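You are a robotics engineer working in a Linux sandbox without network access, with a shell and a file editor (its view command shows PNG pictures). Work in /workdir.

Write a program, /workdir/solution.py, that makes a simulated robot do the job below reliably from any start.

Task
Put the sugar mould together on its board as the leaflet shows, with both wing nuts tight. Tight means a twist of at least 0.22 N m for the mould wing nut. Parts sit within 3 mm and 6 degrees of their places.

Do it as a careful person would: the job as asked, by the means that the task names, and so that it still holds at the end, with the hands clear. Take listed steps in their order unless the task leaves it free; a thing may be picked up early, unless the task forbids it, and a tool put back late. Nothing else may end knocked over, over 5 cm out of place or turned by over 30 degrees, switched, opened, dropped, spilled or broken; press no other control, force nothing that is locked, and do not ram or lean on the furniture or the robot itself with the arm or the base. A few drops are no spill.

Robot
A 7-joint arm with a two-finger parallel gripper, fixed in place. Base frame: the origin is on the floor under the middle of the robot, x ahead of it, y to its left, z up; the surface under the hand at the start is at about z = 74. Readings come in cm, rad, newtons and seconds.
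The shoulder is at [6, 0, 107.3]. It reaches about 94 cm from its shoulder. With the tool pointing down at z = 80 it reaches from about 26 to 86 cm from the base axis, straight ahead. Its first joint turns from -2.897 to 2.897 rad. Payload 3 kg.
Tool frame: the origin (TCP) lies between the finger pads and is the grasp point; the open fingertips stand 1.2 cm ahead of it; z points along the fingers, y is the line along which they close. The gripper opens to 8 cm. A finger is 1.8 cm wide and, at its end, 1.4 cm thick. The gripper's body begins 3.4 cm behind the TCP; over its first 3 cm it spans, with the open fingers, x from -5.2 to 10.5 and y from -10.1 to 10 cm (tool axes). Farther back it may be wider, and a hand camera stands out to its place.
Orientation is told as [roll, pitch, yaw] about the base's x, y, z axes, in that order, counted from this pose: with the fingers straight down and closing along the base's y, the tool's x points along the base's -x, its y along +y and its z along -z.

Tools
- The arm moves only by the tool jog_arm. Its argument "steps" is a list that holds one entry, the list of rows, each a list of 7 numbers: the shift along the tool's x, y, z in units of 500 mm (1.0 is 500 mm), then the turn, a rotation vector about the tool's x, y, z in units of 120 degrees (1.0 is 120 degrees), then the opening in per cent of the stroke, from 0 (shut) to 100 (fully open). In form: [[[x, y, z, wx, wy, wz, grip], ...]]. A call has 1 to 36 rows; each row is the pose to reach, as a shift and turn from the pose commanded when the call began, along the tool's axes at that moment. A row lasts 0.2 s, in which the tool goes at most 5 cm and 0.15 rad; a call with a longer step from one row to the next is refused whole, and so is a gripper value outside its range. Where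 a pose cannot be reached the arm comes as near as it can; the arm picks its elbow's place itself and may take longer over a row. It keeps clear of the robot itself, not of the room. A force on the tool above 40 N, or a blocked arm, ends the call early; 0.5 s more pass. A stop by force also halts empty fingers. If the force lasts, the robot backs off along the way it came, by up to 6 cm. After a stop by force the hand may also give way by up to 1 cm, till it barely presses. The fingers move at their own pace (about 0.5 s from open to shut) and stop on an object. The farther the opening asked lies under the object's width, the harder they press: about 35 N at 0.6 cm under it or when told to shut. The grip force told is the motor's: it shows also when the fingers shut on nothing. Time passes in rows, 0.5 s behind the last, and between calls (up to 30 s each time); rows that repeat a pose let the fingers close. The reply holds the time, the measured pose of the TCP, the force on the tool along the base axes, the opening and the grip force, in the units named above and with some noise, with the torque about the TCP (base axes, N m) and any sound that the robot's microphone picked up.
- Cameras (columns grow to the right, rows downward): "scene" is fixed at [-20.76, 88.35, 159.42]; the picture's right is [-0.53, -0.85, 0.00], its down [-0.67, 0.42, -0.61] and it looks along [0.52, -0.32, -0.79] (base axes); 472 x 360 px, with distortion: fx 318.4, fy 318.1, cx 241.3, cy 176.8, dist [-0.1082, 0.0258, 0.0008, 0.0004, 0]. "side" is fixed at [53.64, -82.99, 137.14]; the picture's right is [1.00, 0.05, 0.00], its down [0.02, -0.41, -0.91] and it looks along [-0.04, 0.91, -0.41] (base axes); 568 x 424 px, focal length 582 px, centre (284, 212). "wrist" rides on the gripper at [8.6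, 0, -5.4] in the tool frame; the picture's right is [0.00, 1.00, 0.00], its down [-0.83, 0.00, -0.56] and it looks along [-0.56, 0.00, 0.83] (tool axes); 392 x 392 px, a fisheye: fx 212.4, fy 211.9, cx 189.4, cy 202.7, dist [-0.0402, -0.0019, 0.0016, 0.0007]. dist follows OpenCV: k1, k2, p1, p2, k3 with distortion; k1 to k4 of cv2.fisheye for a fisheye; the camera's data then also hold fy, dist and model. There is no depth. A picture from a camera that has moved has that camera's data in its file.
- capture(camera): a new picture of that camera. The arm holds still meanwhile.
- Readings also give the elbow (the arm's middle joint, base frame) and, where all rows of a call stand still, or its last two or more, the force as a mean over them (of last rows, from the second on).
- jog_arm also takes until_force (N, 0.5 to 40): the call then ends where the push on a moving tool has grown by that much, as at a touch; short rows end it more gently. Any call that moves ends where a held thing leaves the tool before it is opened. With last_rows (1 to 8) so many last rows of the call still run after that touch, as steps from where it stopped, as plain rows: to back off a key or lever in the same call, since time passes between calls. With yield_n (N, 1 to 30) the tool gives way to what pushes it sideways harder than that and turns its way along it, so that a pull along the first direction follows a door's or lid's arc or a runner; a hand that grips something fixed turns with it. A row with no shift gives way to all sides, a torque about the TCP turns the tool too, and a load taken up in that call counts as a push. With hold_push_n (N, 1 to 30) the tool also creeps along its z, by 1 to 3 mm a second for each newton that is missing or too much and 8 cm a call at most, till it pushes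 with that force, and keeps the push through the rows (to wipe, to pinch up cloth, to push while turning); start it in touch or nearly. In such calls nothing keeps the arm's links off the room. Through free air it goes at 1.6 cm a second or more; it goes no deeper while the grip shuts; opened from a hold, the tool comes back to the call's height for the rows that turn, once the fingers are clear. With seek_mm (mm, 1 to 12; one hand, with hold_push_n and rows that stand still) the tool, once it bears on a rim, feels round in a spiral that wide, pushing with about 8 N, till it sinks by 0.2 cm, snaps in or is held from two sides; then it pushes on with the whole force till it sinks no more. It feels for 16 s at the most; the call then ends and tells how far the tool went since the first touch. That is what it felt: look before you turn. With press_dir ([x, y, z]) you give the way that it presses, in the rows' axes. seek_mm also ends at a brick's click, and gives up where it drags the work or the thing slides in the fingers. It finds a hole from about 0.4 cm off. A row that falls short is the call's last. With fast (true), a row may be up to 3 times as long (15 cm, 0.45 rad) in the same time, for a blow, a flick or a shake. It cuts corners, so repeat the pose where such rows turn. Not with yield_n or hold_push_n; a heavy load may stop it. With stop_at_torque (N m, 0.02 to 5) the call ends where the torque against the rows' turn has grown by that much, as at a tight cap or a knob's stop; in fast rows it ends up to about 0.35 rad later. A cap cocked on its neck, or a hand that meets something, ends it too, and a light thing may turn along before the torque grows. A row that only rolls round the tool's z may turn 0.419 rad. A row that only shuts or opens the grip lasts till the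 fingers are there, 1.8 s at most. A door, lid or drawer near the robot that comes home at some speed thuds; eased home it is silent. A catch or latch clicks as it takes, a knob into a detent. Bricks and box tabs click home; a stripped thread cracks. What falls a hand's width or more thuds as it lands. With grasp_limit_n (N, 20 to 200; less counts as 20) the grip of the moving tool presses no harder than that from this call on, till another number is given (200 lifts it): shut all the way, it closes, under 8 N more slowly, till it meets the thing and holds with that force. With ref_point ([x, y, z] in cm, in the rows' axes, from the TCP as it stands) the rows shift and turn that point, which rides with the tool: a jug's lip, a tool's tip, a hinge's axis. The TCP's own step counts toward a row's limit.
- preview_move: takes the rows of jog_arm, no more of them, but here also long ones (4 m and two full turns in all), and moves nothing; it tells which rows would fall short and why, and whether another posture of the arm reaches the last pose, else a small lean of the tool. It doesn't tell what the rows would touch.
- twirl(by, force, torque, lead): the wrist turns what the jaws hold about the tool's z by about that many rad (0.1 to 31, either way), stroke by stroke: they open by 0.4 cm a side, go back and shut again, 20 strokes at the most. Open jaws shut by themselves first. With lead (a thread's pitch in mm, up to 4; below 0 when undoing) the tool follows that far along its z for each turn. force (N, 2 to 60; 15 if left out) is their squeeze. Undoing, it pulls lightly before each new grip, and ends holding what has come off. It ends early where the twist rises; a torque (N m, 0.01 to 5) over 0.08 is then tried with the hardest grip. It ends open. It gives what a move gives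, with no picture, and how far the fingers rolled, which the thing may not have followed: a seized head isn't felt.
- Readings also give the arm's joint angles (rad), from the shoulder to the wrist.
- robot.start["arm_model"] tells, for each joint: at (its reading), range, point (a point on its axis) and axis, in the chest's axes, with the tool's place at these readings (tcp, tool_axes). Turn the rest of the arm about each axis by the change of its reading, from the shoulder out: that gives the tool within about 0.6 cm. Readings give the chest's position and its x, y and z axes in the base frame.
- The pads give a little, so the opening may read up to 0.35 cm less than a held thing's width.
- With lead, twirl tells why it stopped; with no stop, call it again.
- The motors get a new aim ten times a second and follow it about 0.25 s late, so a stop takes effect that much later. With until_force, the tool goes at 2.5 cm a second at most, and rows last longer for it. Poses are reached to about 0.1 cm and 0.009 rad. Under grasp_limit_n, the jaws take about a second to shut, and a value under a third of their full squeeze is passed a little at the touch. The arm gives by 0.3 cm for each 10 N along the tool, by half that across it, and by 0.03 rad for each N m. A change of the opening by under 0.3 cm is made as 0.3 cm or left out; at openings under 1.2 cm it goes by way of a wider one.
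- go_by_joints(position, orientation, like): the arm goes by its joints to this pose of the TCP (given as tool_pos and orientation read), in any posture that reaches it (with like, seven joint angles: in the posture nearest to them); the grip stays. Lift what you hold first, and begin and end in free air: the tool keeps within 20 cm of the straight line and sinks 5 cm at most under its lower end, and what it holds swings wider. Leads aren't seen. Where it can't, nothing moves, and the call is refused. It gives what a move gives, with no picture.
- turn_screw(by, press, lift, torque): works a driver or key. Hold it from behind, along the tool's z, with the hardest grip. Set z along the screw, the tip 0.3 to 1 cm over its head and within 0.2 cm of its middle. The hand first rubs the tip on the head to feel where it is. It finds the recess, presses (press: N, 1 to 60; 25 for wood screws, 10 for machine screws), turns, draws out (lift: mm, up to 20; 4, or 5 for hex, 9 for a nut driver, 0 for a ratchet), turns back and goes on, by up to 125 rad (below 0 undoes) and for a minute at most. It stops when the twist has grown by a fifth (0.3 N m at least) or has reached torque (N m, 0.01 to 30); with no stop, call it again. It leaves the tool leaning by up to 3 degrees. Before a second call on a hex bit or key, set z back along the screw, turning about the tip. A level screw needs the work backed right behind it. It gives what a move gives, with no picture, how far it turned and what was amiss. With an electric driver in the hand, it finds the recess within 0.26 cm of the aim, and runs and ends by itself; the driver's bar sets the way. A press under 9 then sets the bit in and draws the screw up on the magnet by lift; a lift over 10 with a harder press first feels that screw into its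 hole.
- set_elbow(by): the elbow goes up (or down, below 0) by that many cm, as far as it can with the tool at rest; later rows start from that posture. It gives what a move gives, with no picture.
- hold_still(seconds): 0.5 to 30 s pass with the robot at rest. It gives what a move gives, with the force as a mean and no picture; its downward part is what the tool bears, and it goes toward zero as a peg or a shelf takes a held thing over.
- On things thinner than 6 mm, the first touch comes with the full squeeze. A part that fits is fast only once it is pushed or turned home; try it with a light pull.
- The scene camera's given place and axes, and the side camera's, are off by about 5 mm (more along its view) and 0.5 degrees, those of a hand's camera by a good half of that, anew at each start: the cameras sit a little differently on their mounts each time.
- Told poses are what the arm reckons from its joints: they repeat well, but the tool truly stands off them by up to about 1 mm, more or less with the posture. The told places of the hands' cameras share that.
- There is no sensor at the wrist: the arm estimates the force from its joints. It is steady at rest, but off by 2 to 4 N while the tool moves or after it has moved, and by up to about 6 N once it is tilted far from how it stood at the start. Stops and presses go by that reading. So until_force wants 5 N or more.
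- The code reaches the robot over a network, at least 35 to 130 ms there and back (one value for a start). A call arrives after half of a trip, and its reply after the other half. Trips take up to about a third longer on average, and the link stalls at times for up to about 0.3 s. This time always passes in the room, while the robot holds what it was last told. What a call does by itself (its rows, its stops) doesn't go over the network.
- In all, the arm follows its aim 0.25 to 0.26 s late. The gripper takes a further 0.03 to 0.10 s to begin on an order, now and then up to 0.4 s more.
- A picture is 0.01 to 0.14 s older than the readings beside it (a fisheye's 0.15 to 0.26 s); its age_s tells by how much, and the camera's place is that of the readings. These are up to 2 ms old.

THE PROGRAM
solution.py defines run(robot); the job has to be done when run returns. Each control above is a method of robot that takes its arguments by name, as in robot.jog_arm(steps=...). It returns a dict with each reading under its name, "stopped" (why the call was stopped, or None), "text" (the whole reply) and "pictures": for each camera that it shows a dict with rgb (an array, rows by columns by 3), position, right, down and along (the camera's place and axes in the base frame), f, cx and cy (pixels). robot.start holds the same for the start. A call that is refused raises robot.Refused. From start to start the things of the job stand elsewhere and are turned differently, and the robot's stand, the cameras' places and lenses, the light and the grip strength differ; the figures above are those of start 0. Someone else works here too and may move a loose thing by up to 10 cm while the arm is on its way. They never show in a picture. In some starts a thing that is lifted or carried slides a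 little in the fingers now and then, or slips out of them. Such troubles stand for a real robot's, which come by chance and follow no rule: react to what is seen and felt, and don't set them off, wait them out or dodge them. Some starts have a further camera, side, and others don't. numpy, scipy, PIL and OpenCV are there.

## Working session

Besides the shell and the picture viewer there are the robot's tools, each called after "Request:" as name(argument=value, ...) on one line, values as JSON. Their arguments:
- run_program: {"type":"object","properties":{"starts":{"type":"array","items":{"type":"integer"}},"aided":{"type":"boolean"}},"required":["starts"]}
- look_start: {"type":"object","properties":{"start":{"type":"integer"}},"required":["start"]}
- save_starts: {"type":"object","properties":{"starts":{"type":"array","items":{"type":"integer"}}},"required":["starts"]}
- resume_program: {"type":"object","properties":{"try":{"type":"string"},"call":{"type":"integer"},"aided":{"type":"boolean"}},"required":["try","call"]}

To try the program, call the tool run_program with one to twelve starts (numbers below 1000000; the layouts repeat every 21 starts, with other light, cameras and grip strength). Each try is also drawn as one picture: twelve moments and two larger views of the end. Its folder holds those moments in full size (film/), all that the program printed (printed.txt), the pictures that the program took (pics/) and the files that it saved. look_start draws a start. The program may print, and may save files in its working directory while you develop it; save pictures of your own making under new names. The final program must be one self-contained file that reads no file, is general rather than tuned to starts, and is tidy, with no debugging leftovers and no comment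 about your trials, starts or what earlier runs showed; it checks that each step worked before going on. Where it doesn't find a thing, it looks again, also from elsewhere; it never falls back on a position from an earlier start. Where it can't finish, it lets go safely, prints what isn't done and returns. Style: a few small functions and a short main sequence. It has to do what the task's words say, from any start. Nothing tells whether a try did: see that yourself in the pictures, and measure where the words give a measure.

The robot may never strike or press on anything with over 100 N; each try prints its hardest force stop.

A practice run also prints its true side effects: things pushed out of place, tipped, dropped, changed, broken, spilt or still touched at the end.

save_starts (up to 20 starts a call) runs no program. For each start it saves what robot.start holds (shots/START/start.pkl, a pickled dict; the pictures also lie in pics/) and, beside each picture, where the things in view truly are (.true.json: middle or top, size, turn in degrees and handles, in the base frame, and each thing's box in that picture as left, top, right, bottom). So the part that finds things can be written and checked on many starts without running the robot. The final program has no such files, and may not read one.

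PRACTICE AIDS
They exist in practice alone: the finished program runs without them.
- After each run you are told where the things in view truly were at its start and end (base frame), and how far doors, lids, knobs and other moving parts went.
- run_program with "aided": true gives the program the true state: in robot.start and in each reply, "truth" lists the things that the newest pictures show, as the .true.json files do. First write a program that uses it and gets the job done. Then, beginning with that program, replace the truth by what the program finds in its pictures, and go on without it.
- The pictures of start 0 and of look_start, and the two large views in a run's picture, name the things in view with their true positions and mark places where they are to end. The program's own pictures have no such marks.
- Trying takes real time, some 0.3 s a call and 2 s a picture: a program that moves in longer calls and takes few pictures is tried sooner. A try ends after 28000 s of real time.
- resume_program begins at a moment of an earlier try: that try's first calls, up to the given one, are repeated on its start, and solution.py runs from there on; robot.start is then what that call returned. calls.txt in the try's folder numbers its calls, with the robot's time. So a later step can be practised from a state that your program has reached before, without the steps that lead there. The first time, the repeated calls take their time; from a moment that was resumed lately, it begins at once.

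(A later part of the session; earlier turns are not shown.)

```bash
cd /workdir; cat src/p0_head.py src/p1_shapes.py
```

```text
"""Assembles the sugar mould: rails, pegs, end blocks, slats, combs, clamp bars, wing nuts.

Lengths are in cm and angles in rad. A pose is a 4 x 4 matrix in the base frame.
"""
import contextlib
import copy
import functools
import itertools
from dataclasses import dataclass, field

import cv2
import numpy as np
from numpy.linalg import inv, norm
from scipy import ndimage
from scipy.spatial import ConvexHull, cKDTree
from scipy.spatial.transform import Rotation

PI = np.pi
TABLE = 74.0
SHOULDER = np.array([6.0, 0.0, 107.3])
LEVEL = np.eye(3)
FINGERS_DOWN = np.diag([-1.0, 1.0, -1.0, 1.0])


# ---------------------------------------------------------------- poses

def pose(place=(0, 0, 0), axes=LEVEL):
    T = np.eye(4)
    T[:3, :3], T[:3, 3] = axes, place
    return T


def shift(x=0.0, y=0.0, z=0.0):
    return pose((x, y, z))


def turn(axis, angle):
    return pose(axes=Rotation.from_euler(axis, angle).as_matrix())


def nudge(six):
    """The pose given by a shift and a rotation vector."""
    return pose(six[:3], cv2.Rodrigues(np.array(six[3:], float))[0])


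def gap(A, B):
    """The shift and rotation vector that lead from pose A to pose B, in A's axes."""
    D = inv(A) @ B
    return np.r_[D[:3, 3], Rotation.from_matrix(D[:3, :3]).as_rotvec()]


def apply(T, points):
    return np.asarray(points) @ T[:3, :3].T + T[:3, 3]


def flat(x, y, yaw=0.0, z=TABLE):
    return shift(x, y, z) @ turn("z", yaw)


def raised(T, by):
    return shift(z=by) @ T


def spun(T, angle, spot=(0, 0, 0)):
    """The pose T, turned about the upright through a spot given in its own frame."""
    return shift(*apply(T, spot)) @ turn("z", angle) @ shift(*-apply(T, spot)) @ T


def tipped(T, turning, foot):
    """The pose T, turned by a rotation vector about the point foot."""
    return nudge(np.r_[foot, turning]) @ shift(*-foot) @ T


def stands(T):
    """Whether a wooden part at this pose stands on its end."""
    return abs(T[2, 0]) > 0.9


def wrap(angle):
    return (angle + PI) % (2 * PI) - PI


def unit(v):
    return v / (norm(v, axis=-1, keepdims=True) + 1e-12)


def bearing(point):
    return np.arctan2(point[..., 1] - SHOULDER[1], point[..., 0] - SHOULDER[0])


def heading_of(T):
    """Where the pose's x axis points, seen from above."""
    return np.arctan2(T[1, 0], T[0, 0])


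def line(poses, step):
    """Poses that lead in even steps from the first pose through the others."""
    path = []
    for A, B in zip(poses, poses[1:]):
        way = gap(A, B)
        n = int(max(norm(way[:3]) / step, norm(way[3:]) / 0.12)) + 1
        path += [A @ nudge(way * (i + 1) / n) for i in range(n)]
    return path


# ---------------------------------------------------------------- shapes

def box(xs, ys, zs):
    return np.array(list(itertools.product(xs, ys, zs)), float)


def lathe(*rings, x=0.0, y=0.0):
    """A round piece about the z axis; each ring is (radius, height)."""
    a = np.arange(24) * PI / 12
    return np.vstack([np.c_[x + r * np.cos(a), y + r * np.sin(a), np.full(24, z)] for r, z in rings])


def lands(half, notches):
    """What is left of the span -half..half between the notches (middle, width)."""
    cuts = sorted([-half, half] + [m + s * w / 2 for m, w in notches for s in (-1, 1)])
    return list(zip(cuts[::2], cuts[1::2]))


def both(half):
    return -half, half


def mirrored(values):
    return sorted({sign * value for value in values for sign in (-1, 1)})


class Shape:
    """A union of convex pieces, with points sampled along its edges and the rims of its holes."""

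    def __init__(self, pieces, holes=(), step=0.25):
        hulls = [ConvexHull(p) for p in pieces]
        self.faces = [np.unique(h.equations.round(6) + 0.0, axis=0) for h in hulls]
        self.corners = np.vstack(pieces)
        self.low, self.high = self.corners.min(0), self.corners.max(0)
        self.middle = (self.low + self.high) / 2
        rows = np.vstack([self.edges(h, step) for h in hulls] + [self.rim(*h) for h in holes])
        p, a, b = rows[:, :3], rows[:, 6:9], rows[:, 9:]
        buried = self.holds(p + 0.02 * a - 0.01 * b) | self.holds(p + 0.02 * b - 0.01 * a) | self.holds(p + 0.02 * (a + b))
        self.points, self.tangents, self.face_a, self.face_b = np.hsplit(rows[~buried], 4)

    def joined(self, other, T):
        """This shape together with another that lies at T."""
        both_, R = copy.copy(self), T[:3, :3].T
        both_.faces = self.faces + [f @ inv(T) for f in other.faces]
        both_.points = np.vstack([self.points, apply(T, other.points)])
        for name in ("tangents", "face_a", "face_b"):
            setattr(both_, name, np.vstack([getattr(self, name), getattr(other, name) @ R]))
        return both_

    def cloud(self):
        """Points on the edges and faces, for keeping clear of the shape."""
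        grid = box(*[np.linspace(a, b, int((b - a) / 1.2) + 2) for a, b in zip(self.low, self.high)])
        return np.vstack([self.points[::2], self.corners, grid[self.distance(grid) < 0.01]])

    def core(self):
        """Points well inside the shape."""
        grid = box(*[np.linspace(a, b, 9) for a, b in zip(self.low, self.high)])
        return grid[self.distance(grid) < -0.1]

    def resting(self, T):
        """The pose, turned like T, in which the shape rests on a level top with its middle over the origin."""
        T = pose(axes=T[:3, :3])
        return shift(*-apply(T, self.middle)[:2], -apply(T, self.corners)[:, 2].min()) @ T

    @staticmethod
    def edges(hull, step):
        rows = []
        for i, neighbours in enumerate(hull.neighbors):
            for k, j in enumerate(neighbours):
                a, b = hull.equations[i, :3], hull.equations[j, :3]
                if j > i and a @ b < 0.9999:
                    p, q = hull.points[np.delete(hull.simplices[i], k)]
                    n = max(1, round(norm(q - p) / step))
                    rows += [np.r_[p + (q - p) * (m + 0.5) / n, unit(q - p), a, b] for m in range(n)]
        return np.array(rows)

    @staticmethod
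    def rim(x, y, z, radius):
        out = np.array([(np.cos(a), np.sin(a), 0) for a in np.arange(16) * PI / 8])
        up = np.tile([0.0, 0.0, 1.0], (16, 1))
        return np.c_[[x, y, z + 0.015] + radius * out, np.cross(up, out), up, -out]

    def holds(self, points):
        return np.any([(points @ f[:, :3].T + f[:, 3]).max(1) < 0 for f in self.faces], axis=0)

    def hides(self, eye, points):
        """Which of the points lie behind this shape, as seen from the eye."""
        hidden = np.zeros(len(points), bool)
        for f in self.faces:
            start, slope = f[:, :3] @ eye + f[:, 3], (points - eye) @ f[:, :3].T + 1e-12
            cross = -start / slope
            hidden |= np.where(slope < 0, cross, 0).max(1, initial=0) < np.where(slope > 0, cross, 1).min(1, initial=1)
        return hidden

    def distance(self, points):
        """The distance of each point from the shape (about; below zero inside)."""
        return np.min([(points @ f[:, :3].T + f[:, 3]).max(1) for f in self.faces], axis=0)


def hand_pieces(opening):
    """The gripper's convex pieces in the tool frame: two fingers, body, boxes, the arm's last link."""
    pieces = []
    for s in (-1, 1):
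        def slab(y0, y1, z):
            return box(both(1.0), (s * (opening / 2 + y0), s * (opening / 2 + y1)), [z])
        pieces += [np.vstack([slab(0, 1.45, 1.15), slab(0, 1.45, -0.85)]),
                   np.vstack([slab(0.8, 1.5, -0.85), slab(1.7, 2.6, -2.5)]),
                   np.vstack([slab(0.9, 2.6, -2.5), slab(0.9, 2.6, -3.6)])]
    body = np.vstack([box(both(x), both(10.3), [z]) for x, z in ((1.9, -3.4), (2.6, -5.5), (3.2, -11.5))])
    return pieces + [body, box((-5.3, -2.6), both(2.5), (-8.6, -4.6)), box((7.9, 11.1), both(1.5), (-8.6, -5.1)),
                     lathe((4.6, -11.0), (5.2, -16.0), (5.2, -27.5))]


@functools.lru_cache(None)
def hand(opening):
    """The fingers and the rest of the gripper, as two shapes."""
    pieces = hand_pieces(opening)
    return Shape(pieces[:6], step=50), Shape(pieces[6:], step=50)


# Each part has its origin under its middle, with x along its length. A peg's origin is under its head.
DECK, GROOVE, STUD_TOP = 2.4, 2.0, 7.6        # heights over the table: board's top, grooves' floor, studs' tips
RAIL_Y, STUD_X, PEG_X, COMB_Y = 7.9, 13.4, 6.3, 2.4
SLAT_XS = (-8.4, -4.2, 0.0, 4.2, 8.4)

BOARD = Shape([box(both(17.0), both(10.5), (0, GROOVE))]
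              + [box(both(17.0), ys, (GROOVE, DECK)) for ys in lands(10.5, [(y, 2.38) for y in both(RAIL_Y)])]
              + [box((s * 15.7, s * 17.0), (y - 1.19, y + 1.19), (GROOVE, DECK)) for s in (-1, 1) for y in both(RAIL_Y)],
              [(x, y, GROOVE, 0.47) for x in both(PEG_X) for y in both(RAIL_Y)], step=0.4)
STUDS = Shape([lathe((0.4, DECK), (0.4, STUD_TOP), x=x) for x in both(STUD_X)])
RAIL = Shape([box(both(15.6), (-1.1, 0.5), (0, 3.2))]
             + [box(xs, (0.5, 1.1), (0, 3.2))
                for xs in lands(15.6, [(x, 0.95) for x in SLAT_XS] + [(x, 2.55) for x in both(STUD_X)])],
             [(x, 0, 3.2, 0.5) for x in both(PEG_X)])
BLOCK = Shape([box(both(7.325), (-1.2, 0.52), (0, 2.8))]
              + [box(xs, (0.52, 1.2), (0, 2.8)) for xs in lands(7.325, [(x, 1.0) for x in both(COMB_Y)])],
              [(0, 0, 2.8, 0.53)])
SLAT = Shape([box(both(7.325), both(0.395), (0, 1.35))]
             + [box(xs, both(0.395), (1.35, 2.8)) for xs in lands(7.325, [(x, 1.0) for x in both(COMB_Y)])])
COMB = Shape([box(both(12.8), both(0.395), (1.45, 2.8))]
             + [box(xs, both(0.395), (0, 1.45)) for xs in lands(12.8, [(x, 1.0) for x in SLAT_XS])])
BAR = Shape([box(both(9.9), both(1.3), (0.8, 2.0))] + [box((s * 9.15, s * 9.9), both(1.3), (0, 0.8)) for s in (-1, 1)],
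            [(0, 0, 2.0, 0.54)])
PEG = Shape([lathe((0.9, 0), (0.9, 1.6)), lathe((0.44, 0), (0.44, -4.0), (0.26, -4.33))], step=0.15)
WING = ((0.75, 0.3), (1.93, 0.95), (2.1, 1.65), (1.93, 2.22), (1.3, 2.22), (0.75, 1.15))
FACET = 0.245                                 # gripped this much askew, the wing tips lie flat on the pads
NUT = Shape([lathe((0.8, 0), (0.8, 1.2))]
            + [np.array([(s * x, y, z) for x, z in WING for y in both(0.15)]) for s in (-1, 1)], step=0.15)
LEAFLET = Shape([box(both(21.0), (0, 29.7), (-0.3, 0))], step=0.5)       # leans back; origin at its lower edge
LEAFLET_FOOT = Shape([box(both(21.0), both(1.0), (0, 0.5))])
PEG_STAND = Shape([box(both(4.0), both(4.0), (0, 2.4))])
ROBOT_FOOT = lathe(*[(11.0, z) for z in np.arange(TABLE, 120, 3.0)], x=SHOULDER[0])


@dataclass(eq=False)
class Kind:
    """A kind of part. slack holds six freedoms in the base's axes, slide in the part's own."""
    name: str
    shape: Shape
    colour: str
    seats: list                 # its places in the board's frame
    turns: int                  # in how many ways, turned about the upright, it fits a place
    stops: tuple                # heights over its seat where it is lined up, and the last one, where it is let go
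    rests: list                 # how it can be turned when it lies loose; the usual way comes first
    slack: tuple = (0.5, 0.5, 0.1, 0.005, 0.005, 0.05)      # how far a coarse sighting may be off
    slide: tuple = (0.5, 0.1, 0.2, 0.02, 0.08, 0.015)       # how far it may be off in the fingers

    @property
    def round(self):
        return self.turns > 2

    @property
    def thin(self):
        return self.shape in (SLAT, COMB)


SIDES = [turn("x", n * PI / 2) for n in range(4)]
ROLLS = [turn("zx", (n * PI / 10, PI / 2)) for n in (0, -1, 1)]        # a lying nut rolls onto a facet of its hub
NOD = 0.55                                                             # or tips by this much onto its wings

RAILS = Kind("side rail", RAIL, "brown", [flat(0, RAIL_Y, PI, GROOVE), flat(0, -RAIL_Y, 0, GROOVE)], 1, (1.4, 0), SIDES)
PEGS = Kind("locking peg", PEG, "yellow", [shift(x, y, 5.2) for y in (RAIL_Y, -RAIL_Y) for x in both(PEG_X)], 24, (5.2, 3.0),
            [turn("x", 1.462), SIDES[2]], (0.5, 0.5, 0.04, 0.01, 0.01, 0.2), (0.1, 0.15, 0.15, 0.05, 0.02, 0))
BLOCKS = Kind("end block", BLOCK, "rust", [flat(s * STUD_X, 0, s * PI / 2, DECK) for s in (-1, 1)], 1, (6.0, 3.5, 0), SIDES)
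SLATS = Kind("cross slat", SLAT, "beech", [flat(x, 0, PI / 2, DECK) for x in SLAT_XS], 2, (3.6, 0), SIDES[:3])
COMBS = Kind("long comb", COMB, "rust", [shift(0, y, DECK) for y in both(COMB_Y)], 2, (3.6, 0), SIDES[:3])
BARS = Kind("clamp bar", BAR, "red", [flat(x, 0, PI / 2, 4.4) for x in both(STUD_X)], 2, (3.3, 0), SIDES[:3])
NUTS = Kind("wing nut", NUT, "yellow", [shift(x, 0, 6.4) for x in both(STUD_X)], 24, (2.0, 0.8),
            ROLLS + [turn("x", PI / 2 + NOD), SIDES[0]], (0.5, 0.5, 0.04, 0.07, 0.07, 0.2), (0.15, 0.2, 0.15, 0.12, 0.06, 0.06))
KINDS = (RAILS, PEGS, BLOCKS, SLATS, COMBS, BARS, NUTS)


@dataclass(eq=False)
class Part:
    kind: Kind
    pose: np.ndarray

    @property
    def cloud(self):
        return apply(self.pose, self.kind.shape.cloud)

    @property
    def foot(self):
        """The point under its middle, level with its lowest corner."""
        return np.r_[apply(self.pose, self.kind.shape.middle)[:2], self.cloud[:, 2].min()]

    def settlings(self):
        """Its pose, and those into which it may have rolled or tipped."""
        T, axis, down = self.pose, self.pose[:3, 2], np.array([0, 0, -0.8])
        if self.kind is not NUTS:
            return [T] + [tipped(T, lean * axis, self.foot) for lean in both(0.055) if self.kind.thin and stands(T)]
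        rolled = [tipped(T, n * PI / 10 * axis, T[:3, 3] + down) for n in (0, -1, 1)]
        nod = NOD * unit(np.cross(axis, down)) * np.sign(axis[2] + NOD / 2)
        return rolled + [tipped(U, nod, apply(U, (0, 0, 1.2)) + down) for U in rolled]

    def overlaps(self, other):
        return np.mean(other.kind.shape.distance(apply(inv(other.pose), self.cloud)) < 0.1) > 0.25
```

```bash
cd /workdir; cat src/p8_act.py src/p9_main.py
```

```text
# ---------------------------------------------------------------- handling parts

GRIPPED = (0.06, 0.04, 0.02, 0.006, 0.002, 0.006)       # how far a part may lie off the pose that the grip gave it
POSTURE = (0.15, 0.15, 0.06, 0.002, 0.002, 0.005)       # how far the mould may seem to shift with the arm's posture


def lower(arm, *poses, force=9):
    """Comes down through the poses, the last bit very gently. False if something was in the way."""
    *_, before, end = arm.tool, *poses
    way = gap(end, before)
    nearly = end @ nudge(way * min(1, 0.9 / (norm(way[:3]) + 1e-6)))
    return arm.follow(line([arm.tool, *poses[:-1], nearly], 0.4) + line([nearly, end], 0.13) + [end], until_force=force)


def sight_closely(view, bench, part):
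    """Where the view has a loose part, or None if it isn't about where it was."""
    kind, was = part.kind, part.pose
    others = [(p.kind.shape, p.pose) for p in bench.loose if p is not part] + [(bench.mould(), bench.board)]
    guesses, slack = part.settlings(), np.array(kind.slack)
    if not kind.round and stands(was):
        slack[3:5] = 0.02
    elif not kind.round:
        guesses += [was @ shift(x) for along in np.arange(1.5, 10, 1.5) for x in both(along)]
    reaches = (0.8, 0.4, 0.15, 0.06) if was[2, 3] < TABLE + 5 else (0.3, 0.15, 0.06)
    T, share = search(kind.shape, guesses, 0.65, [view], slack, reaches, others, GROUND, LEVEL)
    enough = 0.3 if kind.round and hue(Part(kind, T), [view], others) > 0.4 else 0.45
    return T if share > enough and norm(gap(was, T)[:3]) < 1.3 else None


def approach(arm, bench, part, grip):
    """Waits over the part and looks at it from close by. False if it lies so differently that the grip won't do.

    A part that is not seen from there is trusted only once a new survey has found it in the same place.
    """
    was, arm.grip = part.pose, grip.opening
    travel(arm, was @ grip.wait, bench.obstacles())
    T = sight_closely(arm.look(), bench, part)
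    if T is not None:
        part.pose = T
    elif all(norm(was[:3, 3] - place) > 0.7 for place in bench.doubted):
        bench.doubted.append(was[:3, 3])
        raise Mishap("the %s is no longer where it was" % part.kind.name)
    moved = gap(was, part.pose)
    return norm(moved[:3]) < 0.6 and norm(moved[3:]) < 0.15


def take(arm, bench, part, grip):
    """Comes down on the part, grips and lifts it. A nut is kept away from the cells, where no finger could reach it."""
    kind, tool = part.kind, part.pose @ grip.come
    scoops = apply(tool, hand(grip.opening)[0].corners)[:, 2].min() < TABLE + 0.15
    lower(arm, part.pose @ grip.wait @ nudge(0.2 * gap(grip.wait, grip.come)), raised(tool, -0.45 * scoops))
    trace("reached", (arm.tool - tool)[:3, 3], arm.reply["contact_force"])
    if norm((arm.tool - tool)[:3, 3]) > 0.4:
        raise Mishap("the fingers met something beside the %s" % kind.name)
    arm.set_grip(0)
    if abs(arm.opening + 0.1 - grip.width) > 0.45:
        raise Mishap("the fingers missed the %s" % kind.name)
    view = arm.look()
    hold = grip.hold @ nudge(gap(tool, arm.tool) * (1, 0, 1, 0, 1, 0))
    T, _ = fit(kind.shape, arm.tool @ inv(hold), [view], kind.slide if kind.round else GRIPPED, (0.2, 0.1, 0.05))
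    bench.loose.remove(part)
    arm.held, arm.origin = Part(kind, inv(arm.tool) @ T), T
    aside = shift(*bench.way_off(T[:3, 3]) * (kind is NUTS)) @ arm.tool
    arm.move(raised(arm.tool, 2), raised(aside, 2.5), raised(aside, HOVER), step=1.0)
    if arm.reply["stopped"]:
        raise Mishap("the %s did not come up" % kind.name)


def check_hold(arm):
    """Looks how the part lies in the fingers, for it may have slid. Gives the view."""
    view, held = arm.look(), arm.held
    kind, T = held.kind, view.tool @ held.pose
    if arm.opening < 0.3:
        raise Mishap("the %s slipped out of the fingers" % kind.name)
    scatter = np.random.default_rng(0).normal(0, 1.5, (10 if kind.round else 4, 6))
    guesses = [T] + [T @ nudge(six * kind.slide) for six in scatter]
    slid, slid_share = search(kind.shape, guesses, 0.55, [view], kind.slide, (0.5, 0.3, 0.3, 0.15, 0.06, 0.04))
    firm, share = fit(kind.shape, T, [view], GRIPPED, (0.2, 0.1, 0.05))
    held.pose = inv(view.tool) @ (slid if kind.round or slid_share > share + 0.12 else firm)
    return view


def locate_mould(view, bench, part):
    """Where this view has the board; the part (base frame) may hide some of it."""
    board, share = fit(bench.mould(), bench.board, [view], POSTURE, (0.3, 0.15, 0.06, 0.04), [(part.kind.shape, part.pose)])
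    if share < 0.25:
        raise Mishap("the board is no longer where it was")
    return board


def feel_in(arm, width=3):
    """Presses lightly and feels round till the held part sinks."""
    down = arm.tool[:3, :3].T @ (0, 0, -1)
    arm.follow([arm.tool] * 2, hold_push_n=8, seek_mm=width, press_dir=down.tolist())


def line_up(arm, bench, seat, height):
    """Brings the held part to this height over its seat (board's frame). Gives the seat as seen from there."""
    held = arm.held
    for _ in range(4):
        view = check_hold(arm)
        seen = locate_mould(view, bench, Part(held.kind, arm.tool @ held.pose)) @ seat
        goal, foot = raised(seen, height) @ inv(held.pose), apply(held.pose @ inv(seen), Part(held.kind, seen).foot)
        miss = apply(goal, foot) - apply(arm.tool, foot)
        if norm(miss[:2]) < 0.05 and abs(miss[2]) < 0.5 and norm(gap(goal, arm.tool)[3:]) < 0.012:
            break
        arm.settle(goal, foot)
    return seen


def sink(arm, bench, seat, stop, next_stop):
    """Lines the held part up at one stop and lowers it to the next. If it gets stuck it is lifted out again: False."""
    held, kind = arm.held, arm.held.kind
    seen = line_up(arm, bench, seat, stop)

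    def above():
        return (arm.tool @ held.pose - seen)[2, 3] - next_stop

    lower(arm, raised(arm.tool, -above() - 0.15 * (next_stop == kind.stops[-1])))
    trace("down", above(), gap(raised(seen, next_stop), arm.tool @ held.pose))
    for enough in {PEGS: (), NUTS: (0.06, 0.25, 0.25)}.get(kind, (0.25,) * 3):
        if above() > enough:
            feel_in(arm)
            check_hold(arm)
            trace("felt", above(), gap(raised(seen, next_stop), arm.tool @ held.pose))
    if above() > 0.3:
        arm.move(raised(arm.tool, kind.stops[0] - next_stop - above()), step=0.5)
        return False
    return True


def set_in(arm, bench, seat):
    """Lowers the held part into its seat (board's frame).

    A peg that misses its hole is tried again to either side, in the direction that the camera judges worst.
    """
    held, stops = arm.held, arm.held.kind.stops
    travel(arm, bench.board @ raised(seat, stops[0] + 2) @ inv(held.pose), bench.obstacles())
    across = unit(np.cross((inv(bench.board) @ arm.tool)[:3, 1], (0, 0, 1)))
    for aside in (0, 0.35, -0.35) if held.kind is PEGS else [0]:
        if all(sink(arm, bench, shift(*aside * across) @ seat, *pair) for pair in zip(stops, stops[1:])):
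            return
    raise Mishap("the %s would not go in" % held.kind.name)


def let_go(arm, opening):
    """Opens the fingers and draws them off, first the way they point."""
    arm.set_grip(opening)
    arm.held, off = None, arm.tool @ shift(z=-2.5)
    arm.move(off, raised(off, HOVER - 2.5), step=0.8)


def set_down(arm, bench, place, opening):
    """Lays the held part down at this pose. A thin part that is to stand on its end goes into a notch of the mould."""
    held = arm.held
    if held.kind.thin and stands(place):
        set_in(arm, bench, inv(bench.board) @ place)
    else:
        travel(arm, raised(place, 2) @ inv(held.pose), bench.obstacles())
        check_hold(arm)
        arm.settle(raised(place, 1) @ inv(held.pose), held.pose[:3, 3])
        lower(arm, raised(arm.tool, -1.12), force=7)
    bench.loose.append(Part(held.kind, shift(*(arm.tool @ held.pose - place)[:2, 3]) @ place))
    let_go(arm, opening)


def slide(arm, part, touch, goal):
    """Presses the shut fingers on the part and slides it to the goal."""
    tool = part.pose @ touch.come
    if lower(arm, raised(tool, 0.6), force=7):
        arm.move(raised(tool, -1.0), step=0.13, until_force=7)
    pressing = raised(arm.tool, -0.25)
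    arm.move(pressing, shift(*(goal - part.pose)[:2, 3]) @ pressing, step=0.4, until_force=22)
    trace("slid", arm.reply["contact_force"], (arm.tool - tool)[:3, 3], (goal - part.pose)[:3, 3])
    arm.move(raised(arm.tool, HOVER), step=1.0)
    part.pose = goal


def press_home(arm, bench, top):
    """Pushes down on this point (board's frame) with the shut fingers. Gives how far above it they were stopped."""
    top, arm.grip = apply(bench.board, top), 0.0
    tool = flat(*top[:2], bearing(top), top[2] + 1.2) @ FINGERS_DOWN
    travel(arm, raised(tool, 4.5), bench.obstacles())
    lower(arm, raised(tool, -0.25), force=25)
    proud = arm.tool[2, 3] - tool[2, 3]
    arm.move(raised(tool, 4))
    return proud


def inspect(view, bench, kind, guesses, spread):
    """Finds a part in the mould. Gives the board's pose, the part's in the board's frame, and the share of edges seen."""
    board = locate_mould(view, bench, Part(kind, bench.board @ guesses[0]))
    T, share = search(kind.shape, board @ guesses, 0.5, [view], spread, (0.3, 0.15, 0.06, 0.04), [(bench.mould(), board)])
    return board, inv(board) @ T, share


def sits(arm, bench, part, press):
    """Whether the part (board's frame) sits in its seat, after it has been pressed home if that is asked."""
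    kind = part.kind
    proud = press_home(arm, bench, apply(part.pose, (4 * (kind is not PEGS), 0, kind.shape.high[2]))) if press else 0
    view = arm.look()
    board, T, share = inspect(view, bench, kind, [part.pose], (0.1, 0.1, 0.05, 0.01, 0.005, 0.01 * (kind is not PEGS)))
    coloured = hue(Part(kind, board @ T), [view], [(bench.mould(), board)])
    trace("seat", gap(part.pose, T), proud, coloured, share)
    return proud < 0.25 and norm(gap(part.pose, T)[:3]) < 0.3 and (coloured > 0.4 if kind is PEGS else share > 0.5)


# ---------------------------------------------------------------- the wing nuts

FORK, FORK_OPEN = 2.2, 5.4      # openings that take the hub between the fingers, and that clear the wings
TAKE_UP = 0.73                  # how far the fork turns before it meets the wings
TWIST = 0.45                    # N m, twice what counts as tight


def fork_at(board, nut):
    """The tool's pose with a finger on either side of the hub of a nut (board's frame)."""
    return board @ flat(*nut[:2, 3], heading_of(nut), nut[2, 3] + 1.65) @ FINGERS_DOWN


def stroke(arm):
    """Turns the nut on by its wings, as far as the wrist goes. True if it came tight on the way."""
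    arm.set_grip(FORK)
    if arm.roll(arm.joints.high[6] - 0.5 - arm.q[6], 0.14, stop_at_torque=TWIST):
        return False
    for _ in range(3):
        arm.follow([arm.tool @ turn("z", 0.07)] * 5)
        trace("tight", arm.reply["finger_force"], arm.reply["moment"], arm.opening, arm.q[6])
        if arm.reply["finger_force"] > 8 and arm.reply["moment"][2] > TWIST:
            return True
    return False


def wind_back(arm, tool):
    """Rolls the wrist back as far as it goes, to stand at this pose or half a turn from it."""
    back = -(gap(tool, arm.tool)[5] % PI)
    arm.roll(back + PI * np.ceil((arm.joints.low[6] + 0.3 - arm.q[6] - back) / PI))
    arm.move(min(tool, tool @ turn("z", PI), key=lambda T: abs(gap(arm.tool, T)[5])), step=0.5)


def start_thread(arm, board, nut):
    """Lifts a nut that has slid down its stud without taking the thread, and sets it on the stud's tip anew."""
    wind_back(arm, fork_at(board, nut.pose @ turn("z", PI / 2 + FACET)))
    arm.set_grip(0)
    start = raised(arm.tool, NUTS.stops[-1])
    arm.move(raised(start, 0.3), step=0.1, until_force=9)
    arm.move(raised(start, -0.15), step=0.05, until_force=7)
    trace("restart", (arm.tool - start)[:3, 3], arm.opening)
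    arm.set_grip(FORK_OPEN)


def screw_down(arm, bench, nut):
    """Runs a nut down its stud and tightens it. The fingers push on its wings like a fork."""
    seat, arm.grip, tight, idle = NUTS.seats[0][2, 3], FORK_OPEN, False, 0
    forks = [fork_at(bench.board, nut.pose @ turn("z", a)) for a in (0, PI)]
    travel(arm, raised(forks[arm.joints.inverse(forks)[1].argmax()], 3), bench.obstacles())
    for _ in range(45):
        view, height = arm.look(), nut.pose[2, 3] - seat
        guesses = [raised(nut.pose, h - height) for h in (height, 0, NUTS.stops[-1])]
        board, nut.pose, share = inspect(view, bench, NUTS, guesses, (0, 0, 0.2, 0, 0, 0.2))
        there, down = hue(Part(NUTS, board @ nut.pose), [view]) > 0.25, nut.pose[2, 3] < seat + 0.2
        trace("nut", nut.pose[2, 3] - seat, share)
        if tight or not there:
            break
        idle += down
        if idle > 7:
            start_thread(arm, board, nut)
            nut.pose, idle = raised(nut.pose, NUTS.stops[-1]), 0
            continue
        wind_back(arm, fork_at(board, nut.pose))
        tight = stroke(arm)
        yaw = heading_of(inv(board) @ arm.tool) + TAKE_UP
        nut.pose = flat(*nut.pose[:2, 3], yaw, max(seat, nut.pose[2, 3] - 0.06))
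        arm.set_grip(FORK_OPEN)
    let_go(arm, FORK_OPEN)
    if not (there and tight and down):
        raise Mishap("the wing nut does not come down tight")


# ---------------------------------------------------------------- the job

def best_turn(arm, bench, goal):
    """The goal of a round part, turned about the upright to suit how the part has come to lie in the fingers."""
    kind = arm.held.kind
    goals = np.array([goal @ turn("z", 2 * PI * i / kind.turns) for i in range(kind.turns)])
    costs = effort(arm.joints, goals @ inv(arm.held.pose), [release(kind, arm.opening)] * kind.turns, bench.obstacles())
    if np.isinf(costs.min()):
        raise Mishap("the %s lies too far askew in the fingers" % kind.name)
    return goals[costs.argmin()]


def fetch(arm, bench, kind, seat):
    """Gets a part into the fingers such that it can go to the seat. Gives the seat, turned to suit, and the grip."""
    for _ in range(10):
        part, grip, goal, direct = plan(arm.joints, bench, kind, seat)
        trace("plan", arm, bench, kind, grip, direct)
        if not approach(arm, bench, part, grip):
            continue
        if not grip.width:
            slide(arm, part, grip, goal)
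            survey(arm, bench, part)
            continue
        take(arm, bench, part, grip)
        if direct:
            goal = best_turn(arm, bench, goal) if kind.round else goal
            return raised(inv(bench.board) @ goal, -kind.stops[-1]), grip
        set_down(arm, bench, goal, release(part.kind, grip.width))
    raise Mishap("the %s could not be taken the right way" % kind.name)


def install(arm, bench, kind, seat):
    """Puts one part in its seat and checks that it sits there."""
    part = fell_in = bench.claim(kind, seat)
    if not part:
        seat, grip = fetch(arm, bench, kind, seat)
        set_in(arm, bench, seat)
        let_go(arm, release(kind, grip.width))
        part = Part(kind, raised(seat, kind.stops[-1] * (kind is NUTS)))
    if kind is NUTS:
        screw_down(arm, bench, part)
    elif not sits(arm, bench, part, kind is PEGS or fell_in):
        raise Mishap("the %s does not sit in its place" % kind.name)
    bench.seated.append(part)


def free_hand(arm, bench):
    """Puts what the fingers still hold back, or else on a free spot, and draws them off."""
    opening, held = min(8.0, round(arm.opening + 1.0, 1)), arm.held
    try:
        if held and arm.opening > 0.3:
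            spare = [T for spot in bench.free_spots(2) for T in bench.places_at(spot, held, [arm.origin])]
            places = np.array([arm.origin] + spare)
            costs = effort(arm.joints, places @ inv(held.pose), [opening] * len(places), bench.obstacles())
            return set_down(arm, bench, places[np.argmin(costs - 2 * (np.arange(len(places)) == 0))], opening)
    except Mishap:
        lower(arm, raised(arm.tool, TABLE + 1.5 - arm.tool[2, 3]), force=7)
    let_go(arm, opening)


def fill(arm, bench, kind, seat):
    """Installs a part. After a mishap it frees the hand, looks the table over and tries again."""
    lost = None
    for tries_left in range(7, -1, -1):
        try:
            if lost:
                survey(arm, bench, lost)
            return install(arm, bench, kind, seat)
        except (Mishap, arm.robot.Refused) as mishap:
            trace("mishap", arm, mishap)
            lost = Part(arm.held.kind, arm.tool @ arm.held.pose) if arm.held else Part(kind, shift(*arm.tool[:3, 3]))
            free_hand(arm, bench)
            if not tries_left:
                raise


def assemble(arm, bench):
    """Fills the seats in the leaflet's order."""
    for kind in KINDS:
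        for seat in bench.vacant(kind):
            fill(arm, bench, kind, seat)


def run(robot):
    arm, bench = Arm(robot), Bench()
    try:
        bench.board = find_board(arm)
        survey(arm, bench)
        assemble(arm, bench)
        print("The mould is put together and both wing nuts are tight.")
    except (Mishap, robot.Refused) as mishap:
        left = ["%d x %s" % (len(bench.vacant(kind)), kind.name) for kind in KINDS if bench.vacant(kind)]
        print("Not done, because %s. Still to be fitted: %s." % (mishap, ", ".join(left)))
    arm.move(lifted(arm.tool, TABLE + 30))
```

```bash
cd /workdir; cat src/p4_arm.py src/p5_plan.py
```

```text
# ---------------------------------------------------------------- the arm

class Joints:
    """The arm's kinematics, for many postures at once."""

    def __init__(self, start):
        model, chest = start["arm_model"], pose(start["chest position"], np.transpose(start["chest axes"]))
        self.at, self.tool = np.array(model["at"]), chest @ pose(model["tcp"], np.transpose(model["tool_axes"]))
        self.low, self.high = np.transpose(model["range"])
        self.points, self.axes = apply(chest, model["point"]), unit(np.array(model["axis"]) @ chest[:3, :3].T)

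    def forward(self, q):
        """The tool's pose, a point on each joint's axis, and the axes."""
        T, points, axes = np.tile(np.eye(4), (len(q), 1, 1)), [], []
        for angle, point, axis in zip((q - self.at).T, self.points, self.axes):
            points.append(T[:, :3, :3] @ point + T[:, :3, 3])
            axes.append(T[:, :3, :3] @ axis)
            step = np.tile(np.eye(4), (len(q), 1, 1))
            step[:, :3, :3] = Rotation.from_rotvec(np.outer(angle, axis)).as_matrix()
            step[:, :3, 3] = point - step[:, :3, :3] @ point
            T = T @ step
        return T @ self.tool, np.stack(points, 1), np.stack(axes, 1)

    def inverse(self, tools, seeds=None):
        """Elbow-up postures for these tool poses, and how far each keeps from the arm's limits (below 0: none)."""
        tools = np.array(tools)
        if seeds is None:
            azimuth = bearing(tools[:, :3, 3])
            heading = np.arctan2(tools[:, 1, 1] - tools[:, 1, 0], tools[:, 0, 1] - tools[:, 0, 0]) - PI / 4
            middle = (self.low[6] + self.high[6]) / 2
            seeds = np.tile([0, 0.3, 0, 1.8, 0, 1.1, 0], (len(tools), 1))
            seeds[:, 0], seeds[:, 6] = azimuth, middle + wrap(azimuth - heading - middle)
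        q, ease = np.array(seeds), np.array([1, 1, 0.1, 1, 1, 1, 1])
        for _ in range(30):
            T, points, axes = self.forward(q)
            twist = Rotation.from_matrix(tools[:, :3, :3] @ T[:, :3, :3].transpose(0, 2, 1)).as_rotvec()
            miss = np.c_[tools[:, :3, 3] - T[:, :3, 3], 20 * twist]
            J = np.dstack([np.cross(axes, T[:, None, :3, 3] - points), 20 * axes]) * ease[:, None]
            step = (J @ np.linalg.solve(J.transpose(0, 2, 1) @ J + np.eye(6), miss[..., None]))[..., 0] * ease
            q = np.clip(q + step / np.maximum(1, abs(step).max(1, keepdims=True) / 0.4), self.low, self.high)
        margin = np.minimum(q - self.low, self.high - q)
        margin[:, 3] = np.minimum(margin[:, 3], q[:, 3] - 0.47)
        return q, np.where(norm(miss, axis=1) < 0.1, margin.min(1), -1.0)


class Arm:
    """Moves the robot and keeps what it last told."""

    def __init__(self, robot):
        self.robot, self.mount, self.bias, self.grip = robot, np.eye(4), np.zeros(3), 8.0
        self.held = None                    # the part in the fingers, in the tool's frame
        self.origin = None                  # where it was taken from
        self.note(robot.start)
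        self.joints = Joints(robot.start)

    def note(self, reply):
        self.reply, self.opening, self.q = reply, reply["gripper_width"], np.array(reply["joint angles"])
        self.tool = shift(*reply["tool_pos"] + self.bias) @ turn("xyz", reply["orientation"]) @ FINGERS_DOWN
        return not reply["stopped"] and "out of reach" not in reply["text"]

    def follow(self, path, **options):
        """Goes through the poses, one to a row. False if the arm was stopped or fell short."""
        for first in range(0, len(path), 36):
            steps = [gap(self.tool, T) for T in path[first:first + 36]]
            rows = [[*s[:3] / 50, *s[3:] / np.radians(120), self.grip / 0.08] for s in steps]
            if not self.note(self.robot.jog_arm(steps=[np.array(rows).tolist()], **options)):
                return False
        return True

    def move(self, *poses, step=2.5, **options):
        """Goes in straight lines through the poses and comes to rest."""
        return self.follow(line([self.tool, *poses], step) + [poses[-1]], **options)

    def swing(self, postures, end):
        """Goes by the joints through the postures to the end pose, in stages as short as it takes."""
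        T, half = end @ FINGERS_DOWN, len(postures) // 2
        if abs(postures[-1] - postures[0]).max() < 1.8:
            with contextlib.suppress(self.robot.Refused):
                return self.note(self.robot.go_by_joints(
                    position=(T[:3, 3] - self.bias).tolist(), like=postures[-1].tolist(),
                    orientation=Rotation.from_matrix(T[:3, :3]).as_euler("xyz").tolist()))
        if half < 2:
            return self.move(end)
        return self.swing(postures[:half + 1], self.joints.forward(postures)[0][half]) and self.swing(postures[half:], end)

    def roll(self, angle, step=0.4, **options):
        """Turns about the tool's z."""
        turns = np.linspace(0, angle, int(abs(angle) / step) + 2)[1:]
        return self.follow([self.tool @ turn("z", a) for a in turns], **options)

        self.grip = opening
        return self.follow([self.tool] * 4)

    def settle(self, goal, spot):
        """Brings a spot (tool frame) close to where the goal has it: the motors take their aim in coarse steps."""
        self.move(goal, step=1.0)
        for slack in np.linspace(0.02, 0.06, 9):
            miss = apply(goal, spot) - apply(self.tool, spot)
            yaw = Rotation.from_matrix(goal[:3, :3] @ self.tool[:3, :3].T).as_rotvec()[2]
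            if norm(miss[:2]) < slack and abs(yaw) < 0.005:
                break
            self.move(shift(*miss) @ spun(self.tool, yaw * (abs(yaw) >= 0.005), spot))

    def look(self):
        """Takes a picture. Its camera's pose also tells the tool's more exactly than the readings do."""
        view = View(self.robot.capture(camera="wrist")["pictures"]["wrist"], self.opening, self.mount)
        self.tool, self.bias = view.tool, self.bias + (view.tool - self.tool)[:3, 3]
        return view


# ---------------------------------------------------------------- planning

HOVER = 5.5


@dataclass(eq=False)
class Grip:
    """A way to take a part. The poses are the tool's, in the part's frame: as it waits, comes, and then holds."""
    cost: float
    width: float
    opening: float
    wait: np.ndarray
    come: np.ndarray
    hold: np.ndarray


def release(kind, width):
    """How far the fingers open to let go of a part in the mould."""
    return round(width + (1.8 if kind.round else 0.8), 1)


def grips_on_wood(part, quarters, most_lean):
    """Across two faces, from the part's top or from a side so many quarter turns round from it.

    Pitch and lean are for parts that lie far out, close in or hemmed in. A hand that leans far stays short of a thin
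    part, which the farther finger then tips toward the other.
    """
    kind, (length, half, top) = part.kind, part.kind.shape.high
    offsets = {RAILS: (0, 2.1, 4.2, 6.3, 8.4, 10.5), BLOCKS: (0, 3.9, 5.0), SLATS: (0, 1.0, 4.0, 4.9),
               COMBS: (2.1, 6.3, 10.3), BARS: (0, 2.5, 5.0)}[kind]
    deep = 0.6 if kind is BARS else top / 2
    section = shift(z=top - deep) @ turn("x", quarters * PI / 2)
    half, deep = (deep, half) if quarters % 2 else (half, deep)
    leans = [lean for lean in (0, 0.16, 0.32, 0.48, 0.53) if lean <= most_lean]
    for x, end, pitch, lean in itertools.product(mirrored(offsets), (0, PI), np.arange(-2, 4) * 0.2, mirrored(leans)):
        height = max(deep - 0.3 + 0.5 * abs(pitch), 1.15 * np.cos(pitch) + abs(np.sin(pitch)) + 0.15 - deep)
        over, short = section @ turn("z", end) @ shift(x, 0, height), 2.4 * lean * (half < 0.5 and abs(lean) > 0.2)
        hold, leaning = over @ turn("y", -pitch) @ FINGERS_DOWN, turn("yx", (-pitch, lean)) @ FINGERS_DOWN
        come, wait = (over @ shift(0, -short, abs(lean - 0.2 * short) + up) @ leaning for up in (0, HOVER))
        near_end = apply(inv(hold) @ over, (-length - x, 0, deep - height))
        unseen = kind is not RAILS and near_end[0] - 8.6 > 0.25 * (near_end[2] + 5.4)
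        cost = (0.15 if kind is RAILS else 0.3) * abs(x) + 2 * abs(pitch) + 10 * abs(lean) + 3 * unseen
        for play in (1.5, 0.8):
            yield Grip(cost + 0.4 / play, 2 * half, round(2 * half + play + abs(2 * lean + short / 2), 1), wait, come, hold)


def round_grip(part, cost, middle, width, opening, heading, slant, lean=0.0):
    """A grip at this point on a peg's or nut's axis, as deep as the table allows."""
    axis, opening, by_tips = part.pose[:3, 2], round(opening, 1), part.kind is NUTS and width > 4
    across = unit(np.cross(axis, (0, 0, 1)))
    if by_tips:
        across = part.pose[:3, 0] * (1 if part.pose[:3, 0] @ across > 0 else -1)
    frame = pose(apply(part.pose, (0, 0, middle)), np.c_[-axis, across, np.cross(across, axis)])
    tool = frame @ turn("z", heading) @ turn("x", lean) @ turn("y", -slant) @ FINGERS_DOWN
    tool, steep = tool @ shift(np.clip(tool[2, 0], -0.45, 0.45)), max(-tool[2, 2], 0.01)
    floor = part.pose[2, 3] - 0.9 if TABLE + 2 < part.pose[2, 3] < TABLE + 6.5 else TABLE
    back = max(0.2, (floor + 0.3 * steep - apply(tool, hand(opening)[0].corners)[:, 2].min()) / steep)
    tool, up = tool @ shift(z=-back), unit((0, 0, 1) - tool[2, 1] * tool[:3, 1])
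    cost += 100 * (steep < 0.6 or back > (0.95 if by_tips else 1.05))
    return Grip(cost, width, opening, *inv(part.pose) @ [shift(*HOVER * up) @ tool, tool, tool])


def grips_to_upend(part):
    """A peg by its head, a nut by its wing tips; the fingers slant toward the end that has to go down."""
    middle, width, skews = (0.8, 1.8, [0]) if part.kind is PEGS else (1.65, 4.1, both(FACET))
    for slant, end, skew, play in itertools.product((0, 0.15, 0.3, 0.45, 0.58, 0.7, 1.1, 1.5), (0, PI), skews, (1.5, 0.8)):
        cost = 2 * max(0, 0.7 - slant) + 0.4 / play
        yield round_grip(part, cost, middle, width, width + play, end + skew, slant * np.cos(end))


def grips_to_fetch(part):
    """Any grip that serves to carry a lying peg or nut: (cost, point on its axis, width, span to clear, heading)."""
    holds = ([(0, 0.8, 1.8, 1.8, 0), (0.7, -1.4, 0.9, 0.9, 0), (1.0, -2.9, 0.9, 0.9, 0)] if part.kind is PEGS else
             [(0, 1.65, 4.1, 4.1, skew) for skew in both(FACET)] + [(1.0, 0.7, 1.45, 2.8, PI / 2)])
    for (cost, middle, width, span, heading), end, slant, lean, play in itertools.product(
            holds, (0, PI), np.arange(-2, 5) * 0.18, (0, -0.15, 0.15), (1.4, 0.7)):
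        if not lean or span < 3:
            extra = 2 * abs(slant) + 10 * abs(lean) + 0.4 / play
            yield round_grip(part, cost + extra, middle, width, span + play, heading + end, slant, lean)


def fingertips_at(place, heading, pitch):
    """The tool pose that brings the lower end of the fingers to this place."""
    return flat(*place[:2], heading, place[2]) @ turn("y", -pitch) @ FINGERS_DOWN @ shift(-0.85 * np.sign(pitch), 0, -1.15)


def grips_to_scoop(part):
    """A lying peg by its ends, or a nut by its wing tips, with the fingertips on the table."""
    axis, middle, width, skews = (2, -1.4, 6.0, [0]) if part.kind is PEGS else (0, 1.65, 4.0, both(FACET))
    (x, y, z), heading = apply(part.pose, (0, 0, middle)), np.arctan2(*part.pose[1::-1, axis])
    for end, skew, pitch, play in itertools.product(both(PI / 2), skews, np.arange(-2, 5) * 0.18, (1.4, 0.7)):
        tool = raised(fingertips_at((x, y, TABLE), heading + end + skew, pitch), 0.1 + 0.15 * abs(pitch))
        cost = 0.5 + 2 * abs(pitch) + 0.4 / play + 100 * (z > TABLE + 1.2)
        yield Grip(cost, width, width + play, *inv(part.pose) @ [raised(tool, HOVER), tool, tool])


def touches(part):
    """Ways to put the shut fingers on the part's top."""
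    cloud = part.cloud
    top = cloud[cloud[:, 2] > cloud[:, 2].max() - 0.2].mean(0)
    for n, pitch in itertools.product(range(12), (0, 0.3, 0.5, 0.7)):
        tool = fingertips_at(top, heading_of(part.pose) + n * PI / 6, pitch)
        yield Grip(4 * pitch, 0, 0, *inv(part.pose) @ [raised(tool, HOVER), tool, tool])


def top_side(part):
    """How many quarter turns about its length a wooden part's uppermost side lies from its top."""
    return 0 if stands(part.pose) else max(range(4), key=lambda n: (part.pose @ turn("x", n * PI / 2))[2, 2])


def grips_to_fit(part):
    """The grips with which the part can go straight into the mould."""
    if part.kind.round:
        return grips_to_upend(part)
    return [] if top_side(part) else grips_on_wood(part, 0, 0.2 if part.kind.thin else 0.5)


def grips_to_move(part):
    return [*grips_to_fetch(part), *grips_to_scoop(part)] if part.kind.round else grips_on_wood(part, top_side(part), 0.6)


def room(tool, opening, obstacles, wrist, floor=TABLE):
    """How far the fingers, and how far the hand and wrist, keep from things and from the floor."""
    obstacles = obstacles[norm(obstacles - tool[:3, 3], axis=1) < 40]
    close = apply(inv(tool), obstacles[norm(obstacles - tool[:3, 3], axis=1) < 32])
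    fingers, body = (min(shape.distance(points).min(initial=9), apply(tool, shape.corners)[:, 2].min() - floor)
                     for shape, points in zip(hand(opening), (close[norm(close, axis=1) < 9], close)))
    return fingers, min(body, min(norm(obstacles - wrist, axis=1).min(initial=20), wrist[2] - TABLE) - 7)


def lifted(T, height):
    """The pose T, raised to this height and so far drawn into reach."""
    out, rise = T[:2, 3] - SHOULDER[:2], max(0, height - T[2, 3])
    return shift(*unit(out) * np.clip(np.clip(norm(out), 36, 72) - norm(out), -rise / 2, rise / 2), rise) @ T


def effort(joints, tools, openings, obstacles):
    """The cost of working at each of these tool poses, and of rising from there; infinite where it can't be done."""
    q, margin = joints.inverse(tools)
    for higher in (raised(tools, 5), [lifted(T, T[2, 3] + 14) for T in tools]):
        margin = np.minimum(margin, joints.inverse(higher, q)[1])
    wrists, costs = joints.forward(q)[1][:, 5], np.full(len(q), np.inf)
    for i in np.flatnonzero(margin > 0.03):
        fingers, body = room(tools[i], openings[i], obstacles, wrists[i])
        space = min(5 * fingers, body)
        if space > 0.3:
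            costs[i] = 0.15 / margin[i] + 0.7 / min(space, 2)
    return costs


def choose(joints, part, grips, goals, obstacles, limit, surcharges=itertools.repeat(0)):
    """The best way, at a cost under the limit, to take the part and bring it to one of the goals: (cost, grip, goal)."""
    grips, best = sorted(grips, key=lambda g: g.cost), (limit, None, None)
    while grips and grips[0].cost + 1 < best[0]:
        batch, grips = grips[:24], grips[24:]
        taking = effort(joints, np.array([part.pose @ g.come for g in batch]), [g.opening for g in batch], obstacles)
        ways = [(g.cost + t + s, g, goal) for g, t in zip(batch, taking) for goal, s in zip(goals, surcharges)
                if g.cost + t + s + 0.5 < best[0]]
        if ways:
            setting = effort(joints, np.array([goal @ g.hold for _, g, goal in ways]),
                             [release(part.kind, g.width) for _, g, _ in ways], obstacles)
            best = min([best] + [(c + s, g, goal) for (c, g, goal), s in zip(ways, setting)], key=lambda w: w[0])
    return best


def direct_move(joints, bench, parts, goals, limit):
    """The best way to bring one of the parts straight to one of the goals: (part, grip, goal) or None."""
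    ways = [(*choose(joints, part, grips_to_fit(part), goals, bench.obstacles(part), limit), part) for part in parts]
    _, grip, goal, part = min(ways, key=lambda w: w[0])
    return grip and (part, grip, goal)


def relay_move(joints, bench, parts, goals, limit):
    """A way to lay one of the parts down anew, such that it can then go straight to one of the goals."""
    for part in parts:
        obstacles = bench.obstacles(part)
        for places in bench.places(part):
            laid = [Part(part.kind, T) for T in places]
            onward = [choose(joints, p, grips_to_fit(p), goals, obstacles, 5) for p in laid]
            surcharges = [cost - 1.5 if grip else np.inf for cost, grip, _ in onward]
            _, grip, goal = choose(joints, part, grips_to_move(part), places, obstacles, limit, surcharges)
            if grip:
                return part, grip, goal


def clearing_move(joints, bench, part):
    """A way to take away the nearest neighbour of a hemmed-in part."""
    gaps = {other: cKDTree(other.cloud).query(part.cloud)[0].min() for other in bench.loose if other is not part}
    for other in sorted(gaps, key=gaps.get):
        for places in bench.places(other) if gaps[other] < 4 else []:
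            _, grip, goal = choose(joints, other, grips_to_move(other), places, bench.obstacles(other), 16)
            if grip:
                return other, grip, goal


def slide_move(joints, bench, part):
    """The best way to slide a hemmed-in part under a fingertip to where it can be gripped."""
    obstacles, table = bench.obstacles(part), cKDTree(bench.spots[:, :2])

    def space(T):
        return part.kind.shape.distance(apply(inv(T), obstacles)).min()

    def toil(touch, T):
        return touch.cost + effort(joints, (T @ touch.hold)[None], [0], obstacles)[0]

    touch = min(touches(part), key=lambda touch: toil(touch, part.pose))
    ways, least = [(np.inf, None)], min(space(part.pose) - 0.1, 0.5)
    tippy = part.kind.thin and not top_side(part)
    for angle in heading_of(part.pose) + np.arange(0, 12, 6 if tippy else 1) * PI / 6:
        for distance in range(16):
            slid = Part(part.kind, shift(distance * np.cos(angle), distance * np.sin(angle)) @ part.pose)
            if space(slid.pose) < least or np.isinf(toil(touch, slid.pose)):
                break
            if distance in (3, 6, 10, 15) and table.query(slid.pose[:2, 3])[0] < 8:
                cost = choose(joints, slid, grips_to_move(slid), [lifted(slid.pose, TABLE + 20)], obstacles, 10)[0]
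                ways.append((cost + 0.1 * distance - 0.3 * min(space(slid.pose), 4), (part, touch, slid.pose)))
    return min(ways, key=lambda w: w[0])[1]


def plan(joints, bench, kind, seat):
    """The next move toward filling the seat: (part, grip, goal, whether the goal is the seat)."""
    goals = [bench.board @ raised(seat, kind.stops[-1]) @ turn("z", 2 * PI * i / kind.turns) for i in range(kind.turns)]
    parts = [part for part in bench.loose if part.kind is kind]
    if not parts:
        raise Mishap("no %s was found" % kind.name)
    for limit in (6, 16):
        if move := direct_move(joints, bench, parts, goals, limit):
            return *move, True
        if move := relay_move(joints, bench, parts, goals, limit):
            return *move, False
    for free, part in itertools.product((clearing_move, slide_move), parts):
        if move := free(joints, bench, part):
            return *move, False
    raise Mishap("no way was found to take the %s" % kind.name)
```

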